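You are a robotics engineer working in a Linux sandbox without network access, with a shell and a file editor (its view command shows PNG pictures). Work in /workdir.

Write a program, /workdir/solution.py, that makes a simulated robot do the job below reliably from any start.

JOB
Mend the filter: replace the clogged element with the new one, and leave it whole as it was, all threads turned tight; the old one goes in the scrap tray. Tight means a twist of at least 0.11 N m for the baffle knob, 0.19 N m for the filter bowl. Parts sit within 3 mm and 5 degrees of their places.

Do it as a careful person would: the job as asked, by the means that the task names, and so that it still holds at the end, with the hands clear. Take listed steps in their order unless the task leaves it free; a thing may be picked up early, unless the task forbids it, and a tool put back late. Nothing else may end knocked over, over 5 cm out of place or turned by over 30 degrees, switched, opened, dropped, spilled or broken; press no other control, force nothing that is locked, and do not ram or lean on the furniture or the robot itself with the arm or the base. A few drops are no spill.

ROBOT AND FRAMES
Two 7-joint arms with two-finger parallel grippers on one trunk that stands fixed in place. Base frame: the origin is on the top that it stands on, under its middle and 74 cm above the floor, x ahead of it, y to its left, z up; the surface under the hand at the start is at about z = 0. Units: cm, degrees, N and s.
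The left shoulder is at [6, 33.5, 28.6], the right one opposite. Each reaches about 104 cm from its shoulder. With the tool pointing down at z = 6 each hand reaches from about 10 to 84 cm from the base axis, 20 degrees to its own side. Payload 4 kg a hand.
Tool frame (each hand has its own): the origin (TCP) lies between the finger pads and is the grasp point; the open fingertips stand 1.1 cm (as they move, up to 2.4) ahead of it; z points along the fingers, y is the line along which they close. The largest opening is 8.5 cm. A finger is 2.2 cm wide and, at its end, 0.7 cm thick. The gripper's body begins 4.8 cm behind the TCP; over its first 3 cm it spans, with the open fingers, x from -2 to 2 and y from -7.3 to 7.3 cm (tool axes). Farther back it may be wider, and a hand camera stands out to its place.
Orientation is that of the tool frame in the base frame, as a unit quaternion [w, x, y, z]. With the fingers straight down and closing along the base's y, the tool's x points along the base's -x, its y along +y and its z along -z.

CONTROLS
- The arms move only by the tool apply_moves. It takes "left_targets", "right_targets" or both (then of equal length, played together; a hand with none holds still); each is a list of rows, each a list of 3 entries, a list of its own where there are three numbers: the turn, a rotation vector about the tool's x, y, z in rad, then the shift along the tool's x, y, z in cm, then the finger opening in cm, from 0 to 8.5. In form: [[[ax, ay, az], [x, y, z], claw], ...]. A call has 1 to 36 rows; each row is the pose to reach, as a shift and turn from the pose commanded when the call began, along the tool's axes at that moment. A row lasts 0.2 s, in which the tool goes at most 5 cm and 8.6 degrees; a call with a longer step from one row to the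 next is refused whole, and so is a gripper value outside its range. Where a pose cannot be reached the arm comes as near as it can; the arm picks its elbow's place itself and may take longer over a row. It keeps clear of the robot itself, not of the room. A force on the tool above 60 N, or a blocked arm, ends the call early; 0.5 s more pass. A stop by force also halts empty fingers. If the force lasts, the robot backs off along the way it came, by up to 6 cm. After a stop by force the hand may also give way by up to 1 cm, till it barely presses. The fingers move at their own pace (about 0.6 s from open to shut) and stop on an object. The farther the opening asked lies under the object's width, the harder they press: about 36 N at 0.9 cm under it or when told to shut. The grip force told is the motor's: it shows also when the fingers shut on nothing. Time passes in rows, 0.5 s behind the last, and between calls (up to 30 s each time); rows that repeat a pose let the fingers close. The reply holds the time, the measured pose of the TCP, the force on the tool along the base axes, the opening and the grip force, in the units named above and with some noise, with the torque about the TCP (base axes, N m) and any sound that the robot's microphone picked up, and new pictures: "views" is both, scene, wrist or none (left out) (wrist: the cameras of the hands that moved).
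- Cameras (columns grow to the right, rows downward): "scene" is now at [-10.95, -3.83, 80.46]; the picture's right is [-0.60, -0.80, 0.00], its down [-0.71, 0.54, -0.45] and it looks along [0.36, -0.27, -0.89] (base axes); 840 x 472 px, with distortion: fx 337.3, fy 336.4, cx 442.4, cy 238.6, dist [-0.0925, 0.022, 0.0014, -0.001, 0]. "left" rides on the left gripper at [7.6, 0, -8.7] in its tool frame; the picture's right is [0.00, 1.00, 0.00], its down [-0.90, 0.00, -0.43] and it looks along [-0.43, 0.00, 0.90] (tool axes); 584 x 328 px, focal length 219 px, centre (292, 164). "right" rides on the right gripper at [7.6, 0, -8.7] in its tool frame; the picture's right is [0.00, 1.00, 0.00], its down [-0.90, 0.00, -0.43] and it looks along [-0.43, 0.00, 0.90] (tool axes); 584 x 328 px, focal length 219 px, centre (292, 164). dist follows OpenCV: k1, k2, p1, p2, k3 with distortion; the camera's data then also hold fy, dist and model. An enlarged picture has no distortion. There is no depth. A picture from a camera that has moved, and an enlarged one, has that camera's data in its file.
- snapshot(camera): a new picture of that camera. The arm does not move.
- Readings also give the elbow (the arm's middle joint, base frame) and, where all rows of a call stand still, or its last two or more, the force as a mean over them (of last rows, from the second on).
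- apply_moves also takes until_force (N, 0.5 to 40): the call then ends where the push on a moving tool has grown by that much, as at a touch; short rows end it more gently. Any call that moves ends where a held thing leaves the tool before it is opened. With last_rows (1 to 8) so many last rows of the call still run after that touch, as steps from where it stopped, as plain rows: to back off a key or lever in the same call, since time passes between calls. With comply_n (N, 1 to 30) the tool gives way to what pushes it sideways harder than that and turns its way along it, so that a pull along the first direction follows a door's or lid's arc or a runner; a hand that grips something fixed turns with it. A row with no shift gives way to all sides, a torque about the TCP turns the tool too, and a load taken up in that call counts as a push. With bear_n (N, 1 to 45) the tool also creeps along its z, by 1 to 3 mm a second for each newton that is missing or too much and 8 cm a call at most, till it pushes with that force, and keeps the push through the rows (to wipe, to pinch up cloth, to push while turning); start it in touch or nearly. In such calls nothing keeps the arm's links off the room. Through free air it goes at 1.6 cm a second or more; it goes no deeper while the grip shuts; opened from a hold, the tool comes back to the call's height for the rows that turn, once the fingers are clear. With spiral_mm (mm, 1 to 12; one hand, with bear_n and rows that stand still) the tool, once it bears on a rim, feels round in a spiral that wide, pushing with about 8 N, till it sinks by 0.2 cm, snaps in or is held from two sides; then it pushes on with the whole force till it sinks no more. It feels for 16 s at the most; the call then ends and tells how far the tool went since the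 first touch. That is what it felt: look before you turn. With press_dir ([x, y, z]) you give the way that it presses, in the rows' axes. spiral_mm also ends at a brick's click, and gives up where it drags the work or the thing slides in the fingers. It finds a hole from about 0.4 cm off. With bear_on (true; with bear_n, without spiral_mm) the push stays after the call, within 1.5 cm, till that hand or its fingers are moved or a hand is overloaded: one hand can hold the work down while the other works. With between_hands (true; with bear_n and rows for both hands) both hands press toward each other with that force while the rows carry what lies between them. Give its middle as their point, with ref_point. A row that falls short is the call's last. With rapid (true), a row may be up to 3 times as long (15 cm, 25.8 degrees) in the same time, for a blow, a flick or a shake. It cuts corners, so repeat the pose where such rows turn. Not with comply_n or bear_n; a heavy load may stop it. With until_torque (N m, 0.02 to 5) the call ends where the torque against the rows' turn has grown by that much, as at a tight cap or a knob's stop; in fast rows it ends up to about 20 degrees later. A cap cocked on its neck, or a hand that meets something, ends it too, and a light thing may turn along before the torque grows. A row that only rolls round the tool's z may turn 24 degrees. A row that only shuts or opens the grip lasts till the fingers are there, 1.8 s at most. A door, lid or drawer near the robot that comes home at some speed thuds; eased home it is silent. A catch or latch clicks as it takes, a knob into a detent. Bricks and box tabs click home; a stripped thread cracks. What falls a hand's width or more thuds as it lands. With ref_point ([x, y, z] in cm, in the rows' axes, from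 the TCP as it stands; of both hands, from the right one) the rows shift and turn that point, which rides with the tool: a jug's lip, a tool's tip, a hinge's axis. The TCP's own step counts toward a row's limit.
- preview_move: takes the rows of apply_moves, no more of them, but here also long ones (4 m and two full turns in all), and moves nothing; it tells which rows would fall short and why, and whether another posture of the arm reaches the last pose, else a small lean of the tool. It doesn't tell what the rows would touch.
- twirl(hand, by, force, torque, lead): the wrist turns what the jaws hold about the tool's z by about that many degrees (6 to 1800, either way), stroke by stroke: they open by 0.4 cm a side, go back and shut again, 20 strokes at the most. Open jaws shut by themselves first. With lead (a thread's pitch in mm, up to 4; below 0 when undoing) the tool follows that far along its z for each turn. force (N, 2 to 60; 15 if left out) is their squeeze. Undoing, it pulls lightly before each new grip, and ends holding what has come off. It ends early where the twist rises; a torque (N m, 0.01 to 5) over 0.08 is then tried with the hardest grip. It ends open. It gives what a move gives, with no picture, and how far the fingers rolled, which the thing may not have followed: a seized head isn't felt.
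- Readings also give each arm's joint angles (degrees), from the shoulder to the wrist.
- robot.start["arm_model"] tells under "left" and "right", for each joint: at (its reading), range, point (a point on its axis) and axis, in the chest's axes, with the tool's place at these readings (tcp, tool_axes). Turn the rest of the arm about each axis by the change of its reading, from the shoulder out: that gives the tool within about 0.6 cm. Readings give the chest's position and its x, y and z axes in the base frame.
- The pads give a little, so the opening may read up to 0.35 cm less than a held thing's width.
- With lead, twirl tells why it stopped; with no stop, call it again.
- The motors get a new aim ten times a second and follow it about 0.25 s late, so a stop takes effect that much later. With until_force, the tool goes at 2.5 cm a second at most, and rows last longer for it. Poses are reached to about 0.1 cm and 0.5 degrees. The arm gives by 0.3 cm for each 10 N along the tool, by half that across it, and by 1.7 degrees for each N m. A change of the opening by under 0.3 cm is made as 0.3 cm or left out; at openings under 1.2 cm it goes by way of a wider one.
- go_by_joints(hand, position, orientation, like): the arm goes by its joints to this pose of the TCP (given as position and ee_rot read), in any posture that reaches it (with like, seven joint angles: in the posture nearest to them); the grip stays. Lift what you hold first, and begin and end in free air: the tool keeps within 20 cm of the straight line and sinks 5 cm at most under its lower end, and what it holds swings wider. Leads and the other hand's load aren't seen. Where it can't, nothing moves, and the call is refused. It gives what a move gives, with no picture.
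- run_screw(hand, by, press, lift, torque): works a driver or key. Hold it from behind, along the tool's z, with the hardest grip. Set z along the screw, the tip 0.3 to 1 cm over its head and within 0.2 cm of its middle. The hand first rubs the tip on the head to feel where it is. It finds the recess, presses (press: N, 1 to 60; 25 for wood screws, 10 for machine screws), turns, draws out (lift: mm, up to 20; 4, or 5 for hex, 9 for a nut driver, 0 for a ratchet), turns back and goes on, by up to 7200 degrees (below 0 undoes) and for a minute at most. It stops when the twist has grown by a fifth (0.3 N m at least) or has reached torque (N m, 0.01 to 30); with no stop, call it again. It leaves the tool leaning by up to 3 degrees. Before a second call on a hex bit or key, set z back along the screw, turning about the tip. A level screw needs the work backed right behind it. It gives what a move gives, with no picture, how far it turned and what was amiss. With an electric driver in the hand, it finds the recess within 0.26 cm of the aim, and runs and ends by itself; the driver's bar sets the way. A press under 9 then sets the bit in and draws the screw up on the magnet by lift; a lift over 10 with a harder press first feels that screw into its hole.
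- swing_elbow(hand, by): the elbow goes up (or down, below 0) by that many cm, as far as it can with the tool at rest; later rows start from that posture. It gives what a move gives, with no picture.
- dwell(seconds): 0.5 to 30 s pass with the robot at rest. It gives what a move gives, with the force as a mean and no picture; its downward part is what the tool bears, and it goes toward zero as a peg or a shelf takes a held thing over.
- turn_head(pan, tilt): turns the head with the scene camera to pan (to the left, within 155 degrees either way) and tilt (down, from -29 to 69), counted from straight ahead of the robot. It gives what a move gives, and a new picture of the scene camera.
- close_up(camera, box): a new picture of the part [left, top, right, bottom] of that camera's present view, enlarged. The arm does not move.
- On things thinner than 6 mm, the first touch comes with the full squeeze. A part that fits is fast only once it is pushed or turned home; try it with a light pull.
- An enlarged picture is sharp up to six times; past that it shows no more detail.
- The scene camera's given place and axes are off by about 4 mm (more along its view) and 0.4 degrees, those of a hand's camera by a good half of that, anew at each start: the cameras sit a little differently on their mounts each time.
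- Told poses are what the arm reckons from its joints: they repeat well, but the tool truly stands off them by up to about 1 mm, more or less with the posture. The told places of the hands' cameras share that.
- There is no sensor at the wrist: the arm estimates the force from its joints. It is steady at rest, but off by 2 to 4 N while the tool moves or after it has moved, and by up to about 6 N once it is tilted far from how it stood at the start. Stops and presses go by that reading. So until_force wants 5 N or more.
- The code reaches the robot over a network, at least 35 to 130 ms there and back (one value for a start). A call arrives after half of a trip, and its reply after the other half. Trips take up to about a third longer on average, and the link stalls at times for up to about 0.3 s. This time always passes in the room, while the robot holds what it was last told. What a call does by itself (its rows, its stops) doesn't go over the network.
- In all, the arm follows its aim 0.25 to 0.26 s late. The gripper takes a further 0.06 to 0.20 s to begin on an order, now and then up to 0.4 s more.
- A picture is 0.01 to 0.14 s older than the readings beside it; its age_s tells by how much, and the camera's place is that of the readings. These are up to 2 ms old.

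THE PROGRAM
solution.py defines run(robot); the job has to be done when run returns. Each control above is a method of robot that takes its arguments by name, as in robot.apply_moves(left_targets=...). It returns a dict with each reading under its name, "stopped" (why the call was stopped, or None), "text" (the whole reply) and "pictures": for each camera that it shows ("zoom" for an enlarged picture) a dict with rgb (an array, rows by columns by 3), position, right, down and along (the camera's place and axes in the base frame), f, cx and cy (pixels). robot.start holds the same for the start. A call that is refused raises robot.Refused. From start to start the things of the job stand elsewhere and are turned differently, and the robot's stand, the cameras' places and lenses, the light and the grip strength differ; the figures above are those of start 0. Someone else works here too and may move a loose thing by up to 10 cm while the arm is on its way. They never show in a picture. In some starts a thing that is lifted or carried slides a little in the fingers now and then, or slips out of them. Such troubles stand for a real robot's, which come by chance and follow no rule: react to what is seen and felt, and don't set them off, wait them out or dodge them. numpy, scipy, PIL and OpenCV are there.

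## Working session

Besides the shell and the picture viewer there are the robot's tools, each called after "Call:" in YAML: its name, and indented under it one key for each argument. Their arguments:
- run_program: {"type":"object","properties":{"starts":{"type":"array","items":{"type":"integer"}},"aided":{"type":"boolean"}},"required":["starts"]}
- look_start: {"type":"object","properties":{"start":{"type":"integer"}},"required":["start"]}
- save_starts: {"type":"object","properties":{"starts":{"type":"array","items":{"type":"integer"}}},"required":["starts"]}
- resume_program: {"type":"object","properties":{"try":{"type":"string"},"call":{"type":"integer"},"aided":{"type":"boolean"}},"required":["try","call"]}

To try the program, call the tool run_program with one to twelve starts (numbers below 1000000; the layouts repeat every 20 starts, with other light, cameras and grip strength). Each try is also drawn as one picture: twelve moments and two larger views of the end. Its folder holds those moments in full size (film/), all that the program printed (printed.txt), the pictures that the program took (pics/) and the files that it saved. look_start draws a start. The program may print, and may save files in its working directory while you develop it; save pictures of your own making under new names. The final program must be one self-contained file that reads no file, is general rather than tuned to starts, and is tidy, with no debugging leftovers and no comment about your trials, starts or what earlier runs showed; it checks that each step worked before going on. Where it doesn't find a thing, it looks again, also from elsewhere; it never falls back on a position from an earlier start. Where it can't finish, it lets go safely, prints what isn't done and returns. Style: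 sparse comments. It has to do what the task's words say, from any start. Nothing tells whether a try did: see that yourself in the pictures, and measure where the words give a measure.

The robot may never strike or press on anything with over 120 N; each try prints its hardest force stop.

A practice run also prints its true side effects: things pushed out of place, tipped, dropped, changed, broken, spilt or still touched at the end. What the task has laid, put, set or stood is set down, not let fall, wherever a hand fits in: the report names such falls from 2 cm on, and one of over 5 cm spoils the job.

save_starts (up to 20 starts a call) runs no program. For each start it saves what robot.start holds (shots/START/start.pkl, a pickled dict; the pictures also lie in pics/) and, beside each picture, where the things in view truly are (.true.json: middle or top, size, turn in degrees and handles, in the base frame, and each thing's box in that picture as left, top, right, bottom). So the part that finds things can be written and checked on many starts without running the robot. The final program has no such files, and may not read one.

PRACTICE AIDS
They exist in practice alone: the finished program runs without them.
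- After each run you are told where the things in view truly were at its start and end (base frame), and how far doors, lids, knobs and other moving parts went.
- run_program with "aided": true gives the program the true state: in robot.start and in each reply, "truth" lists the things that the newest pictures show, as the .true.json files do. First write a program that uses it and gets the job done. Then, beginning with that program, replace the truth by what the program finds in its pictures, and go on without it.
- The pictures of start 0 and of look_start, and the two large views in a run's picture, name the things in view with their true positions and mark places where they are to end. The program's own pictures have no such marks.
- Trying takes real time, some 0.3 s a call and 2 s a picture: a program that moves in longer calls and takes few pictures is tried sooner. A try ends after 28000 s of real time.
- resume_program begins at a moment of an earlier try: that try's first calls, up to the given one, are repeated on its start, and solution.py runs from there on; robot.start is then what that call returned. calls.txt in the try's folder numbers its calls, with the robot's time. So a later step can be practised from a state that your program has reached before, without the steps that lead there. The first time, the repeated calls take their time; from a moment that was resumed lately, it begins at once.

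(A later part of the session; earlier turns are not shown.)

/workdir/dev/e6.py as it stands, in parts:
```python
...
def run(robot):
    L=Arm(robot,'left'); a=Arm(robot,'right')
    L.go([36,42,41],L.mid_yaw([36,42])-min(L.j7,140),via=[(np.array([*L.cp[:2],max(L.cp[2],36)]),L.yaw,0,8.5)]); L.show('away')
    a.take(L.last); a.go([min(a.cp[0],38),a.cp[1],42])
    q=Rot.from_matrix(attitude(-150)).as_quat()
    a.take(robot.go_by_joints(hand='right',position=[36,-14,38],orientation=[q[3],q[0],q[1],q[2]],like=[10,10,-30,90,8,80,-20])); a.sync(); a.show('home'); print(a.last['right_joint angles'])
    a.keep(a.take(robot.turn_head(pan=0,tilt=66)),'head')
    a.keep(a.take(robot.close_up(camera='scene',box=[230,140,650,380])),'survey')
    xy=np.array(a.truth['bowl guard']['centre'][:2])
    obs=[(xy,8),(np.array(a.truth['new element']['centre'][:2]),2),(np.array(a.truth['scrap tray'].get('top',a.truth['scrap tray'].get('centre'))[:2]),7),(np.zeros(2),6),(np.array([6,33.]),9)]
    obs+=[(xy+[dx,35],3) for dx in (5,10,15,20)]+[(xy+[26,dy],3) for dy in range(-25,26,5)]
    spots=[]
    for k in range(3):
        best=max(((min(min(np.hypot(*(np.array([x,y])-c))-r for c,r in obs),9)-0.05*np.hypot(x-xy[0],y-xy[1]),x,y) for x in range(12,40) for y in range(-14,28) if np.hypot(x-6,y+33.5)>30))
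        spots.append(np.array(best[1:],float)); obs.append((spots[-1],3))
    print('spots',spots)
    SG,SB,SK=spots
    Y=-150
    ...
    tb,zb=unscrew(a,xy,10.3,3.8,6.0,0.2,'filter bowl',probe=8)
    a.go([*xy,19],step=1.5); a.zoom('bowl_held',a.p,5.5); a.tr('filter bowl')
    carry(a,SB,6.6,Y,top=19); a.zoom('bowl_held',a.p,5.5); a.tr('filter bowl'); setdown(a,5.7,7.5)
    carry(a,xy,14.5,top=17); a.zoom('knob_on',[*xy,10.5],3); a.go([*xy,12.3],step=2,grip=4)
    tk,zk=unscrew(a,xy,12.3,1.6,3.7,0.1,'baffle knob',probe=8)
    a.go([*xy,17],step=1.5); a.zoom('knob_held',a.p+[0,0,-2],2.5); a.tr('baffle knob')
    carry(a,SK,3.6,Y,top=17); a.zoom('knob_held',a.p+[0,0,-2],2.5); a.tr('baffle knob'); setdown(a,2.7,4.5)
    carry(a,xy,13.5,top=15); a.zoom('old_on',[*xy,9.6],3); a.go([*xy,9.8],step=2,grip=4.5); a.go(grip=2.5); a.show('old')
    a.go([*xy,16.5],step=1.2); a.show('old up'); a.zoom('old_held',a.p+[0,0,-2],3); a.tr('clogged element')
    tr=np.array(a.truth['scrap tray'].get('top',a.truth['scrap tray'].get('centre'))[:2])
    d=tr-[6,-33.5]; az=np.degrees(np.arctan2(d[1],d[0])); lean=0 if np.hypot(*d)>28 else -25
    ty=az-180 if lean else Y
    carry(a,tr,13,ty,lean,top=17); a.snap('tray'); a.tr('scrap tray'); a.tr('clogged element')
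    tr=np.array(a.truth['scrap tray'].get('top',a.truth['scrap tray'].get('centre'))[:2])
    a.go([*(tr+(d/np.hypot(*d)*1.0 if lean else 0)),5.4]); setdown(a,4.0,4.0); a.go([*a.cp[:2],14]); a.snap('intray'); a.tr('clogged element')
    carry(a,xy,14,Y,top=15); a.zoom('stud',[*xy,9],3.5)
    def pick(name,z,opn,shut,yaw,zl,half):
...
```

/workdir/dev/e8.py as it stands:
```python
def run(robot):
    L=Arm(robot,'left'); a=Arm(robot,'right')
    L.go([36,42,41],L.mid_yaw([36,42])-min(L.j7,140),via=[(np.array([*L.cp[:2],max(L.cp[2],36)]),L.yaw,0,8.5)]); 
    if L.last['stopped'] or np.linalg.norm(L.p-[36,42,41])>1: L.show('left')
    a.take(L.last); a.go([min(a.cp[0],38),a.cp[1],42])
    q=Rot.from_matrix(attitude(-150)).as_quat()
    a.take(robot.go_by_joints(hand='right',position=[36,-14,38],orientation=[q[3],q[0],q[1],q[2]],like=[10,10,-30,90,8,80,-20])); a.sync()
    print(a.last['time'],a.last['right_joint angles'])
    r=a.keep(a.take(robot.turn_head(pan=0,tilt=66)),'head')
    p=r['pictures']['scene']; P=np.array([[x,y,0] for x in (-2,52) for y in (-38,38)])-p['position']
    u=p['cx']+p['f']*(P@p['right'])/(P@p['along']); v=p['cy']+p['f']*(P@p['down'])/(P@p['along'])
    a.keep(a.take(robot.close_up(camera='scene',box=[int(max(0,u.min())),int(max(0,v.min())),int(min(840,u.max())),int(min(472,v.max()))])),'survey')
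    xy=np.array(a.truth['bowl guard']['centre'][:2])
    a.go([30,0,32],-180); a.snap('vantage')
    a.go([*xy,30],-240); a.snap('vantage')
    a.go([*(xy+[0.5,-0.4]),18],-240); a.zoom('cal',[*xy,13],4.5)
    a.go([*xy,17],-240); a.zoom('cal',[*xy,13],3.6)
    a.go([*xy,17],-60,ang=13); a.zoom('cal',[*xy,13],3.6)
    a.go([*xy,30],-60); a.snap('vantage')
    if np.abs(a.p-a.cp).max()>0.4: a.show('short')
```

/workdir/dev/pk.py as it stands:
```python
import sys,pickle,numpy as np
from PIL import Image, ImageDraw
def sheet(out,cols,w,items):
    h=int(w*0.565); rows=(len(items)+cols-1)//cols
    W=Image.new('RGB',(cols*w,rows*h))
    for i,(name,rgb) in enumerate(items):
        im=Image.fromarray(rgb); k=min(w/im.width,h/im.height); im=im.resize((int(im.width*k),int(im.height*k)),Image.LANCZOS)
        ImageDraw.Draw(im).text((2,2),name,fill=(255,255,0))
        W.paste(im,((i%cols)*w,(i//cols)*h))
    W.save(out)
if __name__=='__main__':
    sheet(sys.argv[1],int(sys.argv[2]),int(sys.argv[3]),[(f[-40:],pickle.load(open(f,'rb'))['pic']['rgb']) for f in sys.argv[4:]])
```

View /tmp/a.png

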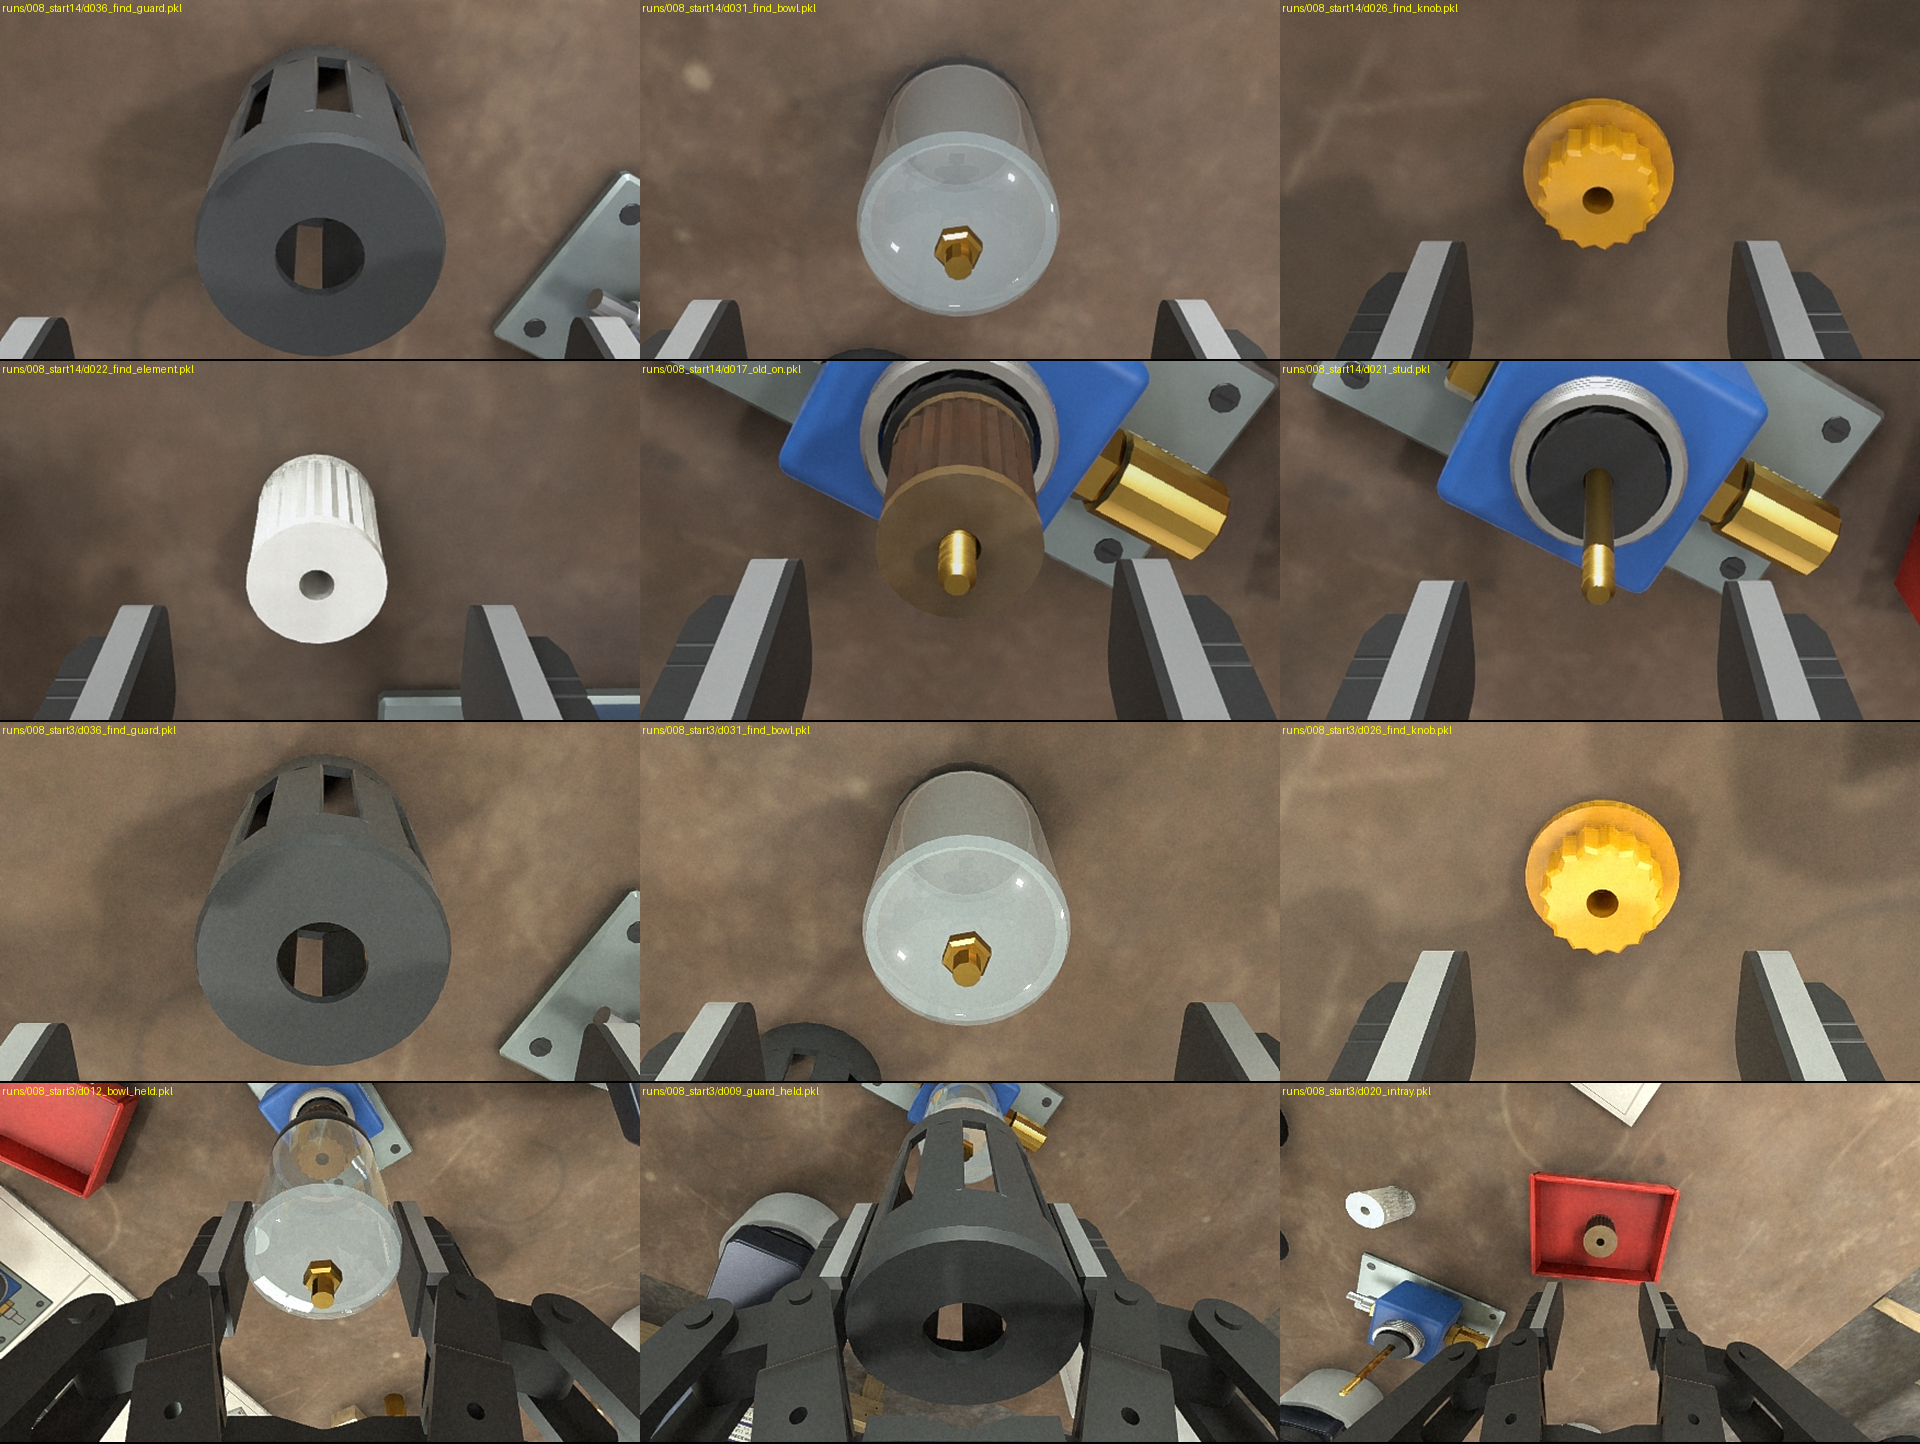

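```bash
mkdir -p /workdir/src && cd /workdir && cat > src/vis.py <<'E'
"""Replace the clogged element of a compressed-air filter. Units: cm, degrees, N, N m."""
from dataclasses import dataclass
from itertools import product

import cv2
import numpy as np
from scipy.spatial.transform import Rotation

UP = np.array([0.0, 0.0, 1.0])


@dataclass(frozen=True)
class Part:
    """A solid of revolution. Circles are (radius, height above its foot)."""
    name: str
    colour: str
    hull: tuple
    edges: tuple        # (radius, height, kind): rim of a top or foot, hole in one, line on the wall
    width: float        # where the fingers hold it
    grip_height: float  # of the TCP
    squeeze: float      # opening asked

    @property
    def radius(self):
        return max(r for r, _ in self.hull)

    @property
    def height(self):
        return max(z for _, z in self.hull)


GUARD = Part('guard', 'dark', ((2.85, 0.0), (2.85, 8.4)),
             ((2.85, 8.4, 'top'), (1.0, 8.4, 'top hole'), (2.85, 0.0, 'foot')), 5.7, 5.7, 4.6)
BOWL = Part('bowl', 'grey', ((2.45, 0.0), (2.45, 8.0)),
            ((2.45, 8.0, 'top'), (0.3, 9.2, 'top hole'), (2.45, 0.0, 'foot')), 4.9, 5.7, 3.8)
KNOB = Part('knob', 'orange', ((1.7, 0.0), (1.7, 0.2), (1.3, 1.6)),
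            ((1.7, 0.0, 'foot'), (0.3, 1.6, 'top hole'), (1.25, 1.6, 'top')), 2.6, 2.85, 1.6)
ELEMENT_EDGES = ((1.4, 3.6, 'top'), (0.35, 3.6, 'top hole'), (1.4, 0.0, 'foot'), (0.35, 0.0, 'foot hole'))
OLD = Part('clogged element', 'brown', ((1.4, 0.0), (1.4, 3.6)), ELEMENT_EDGES, 2.8, 3.8, 2.5)
NEW = Part('new element', 'white', ((1.4, 0.0), (1.4, 3.6)), ELEMENT_EDGES, 2.8, 3.8, 2.5)


def unit(v):
    return v / (np.linalg.norm(v, axis=-1, keepdims=True) + 1e-9)


def dot(a, b):
    return (a * b).sum(-1, keepdims=True)


def ramp(value, low, high):
    return np.clip((value - low) / (high - low), 0, 1)


def grid(*axes):
    return np.stack(np.meshgrid(*axes, indexing='ij'), -1).reshape(-1, len(axes))


class View:
    """An undistorted picture. Its colours are log ratios to the colour of the table."""

    def __init__(self, picture, shift=0.0, table=None):
        self.eye = np.array(picture['position'], float) + shift
        self.axes = np.array([picture['right'], picture['down'], picture['along']], float)
        self.f = picture['f']
        self.centre = np.array([picture['cx'], picture['cy']]) - 0.5
        log = np.log(cv2.GaussianBlur(np.asarray(picture['rgb'], np.float32), (0, 0), 0.8) + 6)
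        self.colours = np.dstack([log[..., 0] - log[..., 1], log[..., 1] - log[..., 2], log.mean(2)])
        if table is None:
            table = np.nanmedian(self.sample(self.colours, grid(np.arange(10, 38), np.arange(-24, 25), [0]), np.nan), 0)
        self.table = np.asarray(table, np.float32)
        self.colours -= self.table
        self.tensors = {}

    def project(self, points):
        local = (points - self.eye) @ self.axes.T
        return self.centre + self.f * local[..., :2] / np.maximum(local[..., 2:], 0.5)

    def at(self, image, pixels, outside=0.0):
        flat = pixels.reshape(-1, 2).astype(np.float32)
        padded = np.pad(flat, ((0, -len(flat) % 1024), (0, 0))).reshape(-1, 1024, 2)
        values = cv2.remap(image, padded, None, cv2.INTER_LINEAR, borderValue=(outside,) * 4)
        return values.reshape(-1, *image.shape[2:])[:len(flat)].reshape(pixels.shape[:-1] + image.shape[2:])

    def sample(self, image, points, outside=0.0):
        return self.at(image, self.project(points), outside)

    def tensor(self, blur):
        if blur not in self.tensors:
            smooth = cv2.GaussianBlur(self.colours, (0, 0), blur) * np.float32([2.5, 2.0, 1.0])
            gx, gy = (cv2.Sobel(smooth, cv2.CV_32F, a, 1 - a) * (blur + 1) / 3.2 for a in (1, 0))
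            self.tensors[blur] = np.dstack([(gx * gx - gy * gy).sum(2), 2 * (gx * gy).sum(2)])
        return self.tensors[blur]

    def edge_strength(self, points, tangents, blur):
        """0 to 1: how clearly the picture has an edge at these points, along these tangents."""
        pixels = self.project(points)
        t = unit(self.project(points + 0.05 * tangents) - pixels)
        j = self.at(self.tensor(blur), pixels)
        across = j[..., 0] * (t[..., 1] ** 2 - t[..., 0] ** 2) - 2 * j[..., 1] * t[..., 0] * t[..., 1]
        step = np.sqrt(np.maximum(across, 0))
        return step / (step + 0.3)
E
cat > /tmp/dims.py <<'E'
import sys; sys.path.insert(0,'/workdir/src')
from vis import *
import pickle,glob
from scipy.optimize import minimize
np.set_printoptions(precision=3,suppress=True,linewidth=200)
def ringscore(v,c,r,z,t0=0,t1=180,blur=1.0):
    c=np.array([c[0],c[1],z]); e1=v.eye-c; e1[2]=0; e1=unit(e1); e2=np.cross(UP,e1)
    t=np.radians(np.r_[np.linspace(t0,t1,30),-np.linspace(t0,t1,30)])[:,None]
    return v.edge_strength(c+r*(np.cos(t)*e1+np.sin(t)*e2),-np.sin(t)*e1+np.cos(t)*e2,blur).mean()
if __name__=='__main__':
  for f in sorted(glob.glob('runs/011*/d00[67]*')):
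    d=pickle.load(open(f,'rb')); v=View(d['pic'],table=(0.2,0.2,4.5)); c=[t for t in d['truth'] if t['name']=='bowl guard'][0]['centre']
    g=grid(np.arange(-.6,.6,.06),np.arange(-.6,.6,.06),[2.7,2.78,2.85,2.92])
    s=[ringscore(v,np.add(c[:2],q[:2]),q[2],13,blur=2.0) for q in g]; q=g[np.argmax(s)]
    o=minimize(lambda q:-ringscore(v,np.add(c[:2],q[:2]),q[2],13),q,method='Nelder-Mead',options=dict(initial_simplex=q+np.vstack([np.zeros(3),0.03*np.eye(3)])))
    rs=np.arange(0.8,1.2,0.005); h=[ringscore(v,np.add(c[:2],o.x[:2]),r,13) for r in rs]
    print(f[9:22],o.x,round(-o.fun,2),'hole',rs[np.argmax(h)].round(3),(rs[np.argmax(h)]/o.x[2]).round(3))
E
python3 /tmp/dims.py
```

```text
start100/d006 [-0.136  0.125  2.739] 0.62 hole 1.01 0.369
start100/d007 [ 0.181 -0.102  2.73 ] 0.64 hole 1.0 0.366
start101/d006 [-0.001  0.136  2.678] 0.59 hole 0.985 0.368
start101/d007 [-0.118 -0.278  2.689] 0.7 hole 0.995 0.37
start102/d006 [ 0.306 -0.02   2.709] 0.54 hole 0.91 0.336
start102/d007 [-0.363 -0.129  2.633] 0.67 hole 0.975 0.37
start105/d006 [0.179 0.095 2.706] 0.54 hole 0.99 0.366
start105/d007 [-0.084  0.037  2.718] 0.68 hole 0.995 0.366
start106/d006 [-0.008 -0.382  2.71 ] 0.53 hole 0.92 0.34
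start106/d007 [0.199 0.265 2.647] 0.58 hole 0.97 0.367
start107/d006 [ 0.054 -0.014  2.655] 0.55 hole 0.98 0.369
start107/d007 [ 0.117 -0.05   2.66 ] 0.74 hole 0.975 0.367
start108/d006 [0.077 0.007 2.697] 0.53 hole 0.9 0.334
start108/d007 [-0.148  0.084  2.698] 0.56 hole 0.9 0.334
start109/d006 [-0.427  0.252  2.747] 0.58 hole 1.015 0.37
start109/d007 [ 0.171 -0.329  2.752] 0.66 hole 1.01 0.367
start111/d006 [-0.054  0.006  2.734] 0.58 hole 1.005 0.368
start111/d007 [ 0.208 -0.028  2.74 ] 0.73 hole 1.005 0.367
start112/d006 [0.066 0.083 2.723] 0.53 hole 0.915 0.336
start112/d007 [0.053 0.12  2.655] 0.65 hole 0.975 0.367
start115/d006 [-0.146 -0.201  2.705] 0.54 hole 0.905 0.335
start115/d007 [-0.146  0.162  2.719] 0.55 hole 0.91 0.335
start117/d006 [-0.214 -0.086  2.665] 0.56 hole 0.98 0.368
start117/d007 [0.046 0.012 2.673] 0.73 hole 0.985 0.369
```

```bash
cd /workdir && cat > /tmp/dims2.py <<'E'
import sys; sys.path.insert(0,'/workdir/src'); sys.path.insert(0,'/tmp')
from dims import *
from PIL import Image, ImageDraw
def load(s,n):
    f=glob.glob(f'runs/008_start{s}/d{n:03d}*')[0]; return pickle.load(open(f,'rb'))
def nm(f,x0,st):
    x0=np.array(x0,float); return minimize(f,x0,method='Nelder-Mead',options=dict(initial_simplex=x0+np.vstack([np.zeros(len(x0)),st*np.eye(len(x0))]),xatol=1e-3,fatol=1e-4))
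shift={}
for s in (3,10,14,18):
    ds=[load(s,n) for n in (3,4,5,6)]; vs=[View(d['pic'],table=(0.2,0.2,4.5)) for d in ds]; c=np.array([t for t in ds[0]['truth'] if t['name']=='bowl guard'][0]['centre'][:2])
    def f(q,blur):
        t=0
        for d,v in zip(ds,vs):
            v.eye=np.array(d['pic']['position'])+d['R']@q[2:]
            t-=ringscore(v,c+q[:2],2.7,13,blur=blur)+0.5*ringscore(v,c+q[:2],1.0,13,blur=blur)
        return t
    o=nm(lambda q:f(q,6.0),np.zeros(5),0.1); o=nm(lambda q:f(q,2.5),o.x,0.05); o=nm(lambda q:f(q,1.0),o.x,0.03); shift[s]=o.x[2:]; print(s,o.x,o.fun)
pickle.dump(shift,open('/tmp/shift.pkl','wb'))
out=[]
for n,name,main,H in ((36,'bowl guard',(2.7,8.4),8.4),(31,'filter bowl',(2.4,8.0),9.2),(26,'baffle knob',(0.32,1.6),1.6),(22,'new element',(1.4,3.6),3.6)):
    rs=np.arange(0.1,3.2,0.025); zs=np.linspace(-0.6,H+0.6,120); M=np.zeros((len(zs),len(rs),3))
    for s in (3,10,14,18):
        d=load(s,n); v=View(d['pic'],d['R']@shift[s],table=(0.2,0.2,4.5)); c=np.array([t for t in d['truth'] if t['name']==name][0]['centre'][:2])
        o=nm(lambda q:-ringscore(v,q,*main,blur=4.0),c,0.05); o=nm(lambda q:-ringscore(v,q,*main),o.x,0.03); print(name,s,o.x-c,o.fun); c=o.x
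        for k,(a,b) in enumerate(((0,70),(0,180),(100,180))):
            M[...,k]+=np.array([[ringscore(v,c,r,z,a,b,0.8) for r in rs] for z in zs])/4
    from scipy.ndimage import maximum_filter
    for k,lab in ((0,'near'),(1,'all'),(2,'far')):
        m=M[...,k]; pk=np.argwhere((m==maximum_filter(m,7))&(m>0.35)); pk=sorted(pk,key=lambda i:-m[tuple(i)])[:10]
        print('  ',lab,[(round(float(rs[j]),2),round(float(zs[i]),2),round(float(m[i,j]),2)) for i,j in pk])
E
python3 /tmp/dims2.py
```

```text
3 [ 0.014 -0.085 -0.485 -0.082  0.288] -3.727206833534251
10 [ 0.004  0.065  0.256 -0.174 -0.551] -3.833509776582386
14 [ 0.056  0.043 -0.001  0.053  0.173] -3.849647286182952
18 [-0.042 -0.052 -0.164 -0.039  0.14 ] -3.839784359686122
bowl guard 3 [0.236 0.045] -0.32346699193562717
bowl guard 10 [0.082 0.063] -0.6335563592356953
bowl guard 14 [0.051 0.02 ] -0.5726852076647483
bowl guard 18 [-0.065 -0.101] -0.6127789726463053
   near [(1.0, 8.44, 0.59), (2.72, 8.52, 0.48), (2.75, -0.44, 0.46), (0.25, 6.82, 0.46), (2.8, 1.26, 0.38), (2.8, 8.03, 0.36), (2.8, 6.5, 0.36), (2.62, 1.9, 0.35)]
   all [(0.97, 8.44, 0.62), (2.7, 8.44, 0.51), (2.82, 8.19, 0.47)]
   far [(0.97, 8.44, 0.66), (2.77, 8.27, 0.56)]
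filter bowl 3 [0.292 0.072] -0.4918270371751377
filter bowl 10 [0.351 0.254] -0.5056121596450457
filter bowl 14 [0.296 0.261] -0.4668234832791654
filter bowl 18 [0.305 0.019] -0.4927177231667474
   near [(0.4, 8.58, 0.85), (0.17, 9.45, 0.72), (2.2, 1.32, 0.67), (2.4, 2.28, 0.64), (2.12, -0.08, 0.57), (2.35, 7.88, 0.57), (2.3, 0.71, 0.56)]
   all [(0.27, 9.63, 0.65), (0.47, 9.28, 0.64), (0.5, 8.84, 0.63), (2.35, 7.88, 0.56), (0.22, 8.84, 0.54), (0.12, 8.14, 0.47)]
   far [(0.25, 9.71, 0.82), (2.2, 8.23, 0.64), (0.32, 7.96, 0.51), (0.1, 7.7, 0.49), (0.25, 8.75, 0.48), (0.1, 9.01, 0.48), (0.12, 8.14, 0.45)]
baffle knob 3 [ 0.054 -0.04 ] -0.9316357957498927
baffle knob 10 [0.091 0.034] -0.9199774693450833
baffle knob 14 [0.085 0.067] -0.9096222662079126
baffle knob 18 [ 0.024 -0.102] -0.926264948286477
   near [(0.32, 1.64, 0.92), (1.7, 0.06, 0.86), (1.77, 0.58, 0.79), (1.25, 0.39, 0.67), (0.95, -0.36, 0.56), (1.15, 1.24, 0.55), (1.2, 1.78, 0.55), (1.15, 1.66, 0.55), (1.12, 1.56, 0.54), (1.35, 1.68, 0.54)]
   all [(0.32, 1.59, 0.92), (1.72, 0.48, 0.74), (1.77, 0.36, 0.73), (0.22, 1.35, 0.73), (1.17, 1.68, 0.64), (1.27, 1.49, 0.63), (1.32, 1.33, 0.62), (1.5, 1.02, 0.56), (1.5, -0.6, 0.49), (1.3, 0.53, 0.46)]
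   far [(0.32, 1.56, 0.92), (1.42, 1.16, 0.8), (1.3, 1.4, 0.79), (0.22, 1.31, 0.62), (0.1, 0.81, 0.44)]
new element 3 [-0.018 -0.069] -0.7700692769263218
new element 10 [0.061 0.114] -0.731142534466684
new element 14 [0.067 0.079] -0.6350807123858123
new element 18 [-0.058 -0.061] -0.7667201080196393
   near [(0.32, 3.55, 0.83), (1.4, -0.04, 0.73), (1.42, 3.68, 0.56)]
   all [(0.35, 3.59, 0.77), (1.4, 3.59, 0.72), (1.45, 0.17, 0.44), (0.1, 3.11, 0.44)]
   far [(1.42, 3.55, 0.83), (0.35, 3.59, 0.73), (0.1, 2.79, 0.4)]
```

```bash
cd /workdir && cat > /tmp/dims3.py <<'E'
import sys; sys.path.insert(0,'/workdir/src'); sys.path.insert(0,'/tmp')
from dims import *
from scipy.ndimage import maximum_filter
def load(s,n):
    f=glob.glob(f'runs/008_start{s}/d{n:03d}*')[0]; return pickle.load(open(f,'rb'))
def nm(f,x0,st):
    x0=np.array(x0,float); return minimize(f,x0,method='Nelder-Mead',options=dict(initial_simplex=x0+np.vstack([np.zeros(len(x0)),st*np.eye(len(x0))]),xatol=1e-3,fatol=1e-4))
shift=pickle.load(open('/tmp/shift.pkl','rb'))
bias={3:(0.014,-0.085),10:(0.004,0.065),14:(0.056,0.043),18:(-0.042,-0.052)}
for n,name,z0,H in ((11,'filter bowl',4.6,9.2),(14,'baffle knob',9.6,1.6),(17,'clogged element',6.0,5),(21,'swirl ring',4.6,6.5)):
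    rs=np.arange(0.1,3.0,0.025); zs=np.linspace(-0.6,H+0.6,150); M=np.zeros((len(zs),len(rs),3)); print(name)
    for s in (3,10,14,18):
        d=load(s,n); v=View(d['pic'],d['R']@shift[s],table=(0.2,0.2,4.5)); c=np.round([t for t in d['truth'] if t['name']==name][0]['centre'][:2])+bias[s]
        for k,(a,b) in enumerate(((0,80),(0,180),(90,180))):
            M[...,k]+=np.array([[ringscore(v,c,r,z+z0,a,b,0.8) for r in rs] for z in zs])/4
    for k,lab in ((0,'near'),(1,'all'),(2,'far')):
        m=M[...,k]; pk=np.argwhere((m==maximum_filter(m,7))&(m>0.35)); pk=sorted(pk,key=lambda i:-m[tuple(i)])[:10]
        print('  ',lab,[(round(float(rs[j]),2),round(float(zs[i]),2),round(float(m[i,j]),2)) for i,j in pk])
E
python3 /tmp/dims3.py
```

```text
filter bowl
   near [(0.5, 8.19, 0.86), (0.25, 7.71, 0.79), (0.25, 9.1, 0.64), (2.47, 1.35, 0.61), (2.47, 2.82, 0.54), (1.7, 4.91, 0.53), (2.42, 7.22, 0.53), (0.32, 6.52, 0.52), (1.67, 0.8, 0.48), (2.0, 1.08, 0.48)]
   all [(0.27, 9.17, 0.74), (0.47, 8.12, 0.64), (0.5, 8.75, 0.59), (2.45, 7.43, 0.55), (0.27, 8.33, 0.54), (2.3, 7.71, 0.53), (0.32, 6.52, 0.53), (0.25, 7.71, 0.46), (1.75, 5.12, 0.44), (2.45, 1.21, 0.37)]
   far [(0.27, 9.17, 0.85), (2.32, 7.64, 0.7), (0.32, 6.59, 0.54), (0.5, 8.4, 0.52), (0.27, 8.33, 0.49), (0.5, 8.06, 0.47), (1.7, 5.4, 0.42), (1.32, 8.96, 0.36)]
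baffle knob
   near [(1.67, -0.21, 0.84), (0.3, 1.5, 0.8), (0.2, 1.28, 0.7), (1.72, 0.38, 0.68), (1.27, 0.43, 0.54), (1.17, 0.17, 0.54), (1.3, 0.51, 0.54), (0.97, -0.26, 0.48), (0.9, -0.51, 0.46), (1.2, 1.69, 0.45)]
   all [(0.32, 1.54, 0.82), (1.75, 0.17, 0.63), (0.12, 1.19, 0.63), (1.7, 0.32, 0.62), (1.15, 1.56, 0.56), (1.22, 1.45, 0.54), (1.37, 1.17, 0.51), (1.6, -0.43, 0.5), (1.52, 0.96, 0.48), (1.17, 0.15, 0.42)]
   far [(0.32, 1.52, 0.85), (1.27, 1.39, 0.68), (0.15, 1.17, 0.65), (1.7, 0.32, 0.57), (0.1, 0.85, 0.35)]
clogged element
   near [(0.35, 3.56, 0.79), (1.67, -0.52, 0.73), (1.42, -0.02, 0.71), (1.67, -0.02, 0.67), (1.6, 0.52, 0.63), (1.4, 3.23, 0.62), (1.82, 1.15, 0.53), (1.95, 0.73, 0.5), (2.12, -0.6, 0.37), (2.12, -0.39, 0.37)]
   all [(0.35, 3.56, 0.56), (0.3, 4.48, 0.54), (0.2, 4.68, 0.52), (1.67, -0.48, 0.51), (0.1, 3.14, 0.49), (1.62, -0.14, 0.48), (0.1, 4.19, 0.46), (1.4, 3.56, 0.46), (1.5, 0.23, 0.44), (1.42, -0.02, 0.43)]
   far [(0.27, 4.52, 0.74), (0.1, 4.19, 0.58), (2.07, -0.6, 0.41), (1.4, 3.56, 0.41), (0.32, 3.85, 0.4), (0.37, 3.48, 0.37)]
swirl ring
   near [(1.67, 0.95, 0.9), (0.27, 1.21, 0.82), (0.3, 4.77, 0.81), (2.1, 0.12, 0.78), (0.1, 4.41, 0.73), (1.92, 2.14, 0.59), (0.2, 6.12, 0.44), (0.32, 5.96, 0.42), (0.32, 5.45, 0.4), (0.1, 5.55, 0.39)]
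   all [(1.67, 1.0, 0.8), (2.15, 0.54, 0.71), (0.3, 5.91, 0.62), (0.32, 4.83, 0.6), (0.32, 1.36, 0.59), (0.2, 6.12, 0.58), (1.8, 1.42, 0.58), (0.1, 4.36, 0.52), (0.1, 5.55, 0.49), (0.27, 5.34, 0.43)]
   far [(0.27, 5.91, 0.79), (2.07, 0.8, 0.74), (1.65, 1.11, 0.73), (0.1, 5.6, 0.65), (2.25, -0.08, 0.52), (0.25, 3.74, 0.5), (1.5, 1.93, 0.47), (0.27, 5.34, 0.46), (0.3, 4.57, 0.4), (0.3, 4.88, 0.4)]
```

```bash
cd /workdir && python3 - <<'E'
import re
s=open('src/vis.py').read()
a=s.index("GUARD = Part"); b=s.index("def unit")
s=s[:a]+'''GUARD = Part('guard', 'dark', ((2.85, 0.0), (2.85, 8.3)),
             ((2.7, 8.4, 'top'), (0.99, 8.4, 'top hole'), (2.85, 8.1, 'wall'), (2.85, 0.0, 'foot')), 5.7, 5.7, 4.6)
BOWL = Part('bowl', 'clear', ((2.45, 0.0), (2.45, 7.6)),
            ((2.3, 7.68, 'top'), (0.27, 9.17, 'top hole'), (2.45, 7.3, 'wall'), (2.45, 0.0, 'foot')), 4.9, 5.7, 3.8)
KNOB = Part('knob', 'orange', ((1.7, 0.0), (1.7, 0.35), (1.3, 1.6)),
            ((1.7, 0.0, 'foot'), (1.7, 0.35, 'top'), (1.25, 1.5, 'top'), (0.32, 1.58, 'top hole'),
             (0.32, 0.0, 'foot hole')), 2.6, 2.85, 1.6)
ELEMENT_EDGES = ((1.4, 3.6, 'top'), (0.35, 3.6, 'top hole'), (1.4, 0.0, 'foot'), (0.35, 0.0, 'foot hole'))
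OLD = Part('clogged element', 'brown', ((1.4, 0.0), (1.4, 3.6)), ELEMENT_EDGES, 2.8, 3.8, 2.5)
NEW = Part('new element', 'white', ((1.4, 0.0), (1.4, 3.6)), ELEMENT_EDGES, 2.8, 3.8, 2.5)


'''+s[b:]
s=s.replace('''    def tensor(self, blur):''','''    def mask(self, colour):
        """0 to 1 for each pixel: how well it has this colour."""
        red, yellow, light = np.moveaxis(cv2.GaussianBlur(self.colours, (0, 0), 0.8), 2, 0)
        cool = -(red + yellow)
        blue = ramp(cool, 0.65, 0.9)
        grey = ramp(cool, 0.12, 0.24) * (1 - blue)
        table = ramp(np.hypot(red, 0.8 * yellow), 0.16, 0.09) * ramp(light, 0.8, 0.6) * ramp(light, -1.3, -0.9)
        return {
            'table': table,
            'blue': blue,
            'red': ramp(red, 0.18, 0.3) * ramp(yellow, 0.25, 0.1),
            'orange': ramp(yellow, 0.25, 0.45),
            'white': grey * ramp(light, 0.1, 0.5),
            'dark': grey * ramp(light, 0.55, 0.3),
            'clear': ramp(cool, 0.06, 0.18) * (1 - blue) * ramp(light, -0.7, -0.3) * ramp(light, 0.95, 0.7),
            'brown': np.maximum(ramp(yellow, 0.06, 0.14) * ramp(yellow, 0.6, 0.4), ramp(light, -0.4, -0.7) * (1 - grey)),
        }[colour].astype(np.float32)

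    def tensor(self, blur):''')
open('src/vis.py','w').write(s)
E
cat > /tmp/m.py <<'E'
import sys; sys.path.insert(0,'/workdir/src'); sys.path.insert(0,'/workdir/dev')
from vis import *
from pk import sheet
import pickle,glob
items=[]
for f in ['runs/011_start100/d002_survey.pkl','runs/011_start117/d002_survey.pkl','runs/011_start115/d003_vantage.pkl','runs/011_start106/d004_vantage.pkl','runs/010_start4/d010_k.pkl','runs/008_start3/d020_intray.pkl']:
    d=pickle.load(open(f,'rb')); v=View(d['pic']); print(v.table)
    items.append((f,d['pic']['rgb']))
    for cs in (('table',)*3,('white','dark','blue'),('red','orange','clear'),('brown',)*3):
        items.append((','.join(cs),(255*np.dstack([v.mask(c) for c in cs])).astype(np.uint8)))
sheet('/tmp/a.png',5,384,items)
E
python3 /tmp/m.py
```

```text
[0.12216155 0.09319983 4.522187  ]
[0.16671741 0.13324952 4.3121347 ]
[0.13594007 0.1550369  4.3017597 ]
[0.27123314 0.26432753 4.4644246 ]
[0.17996448 0.13505504 4.750231  ]
[0.15155967 0.19353415 4.541569  ]
```

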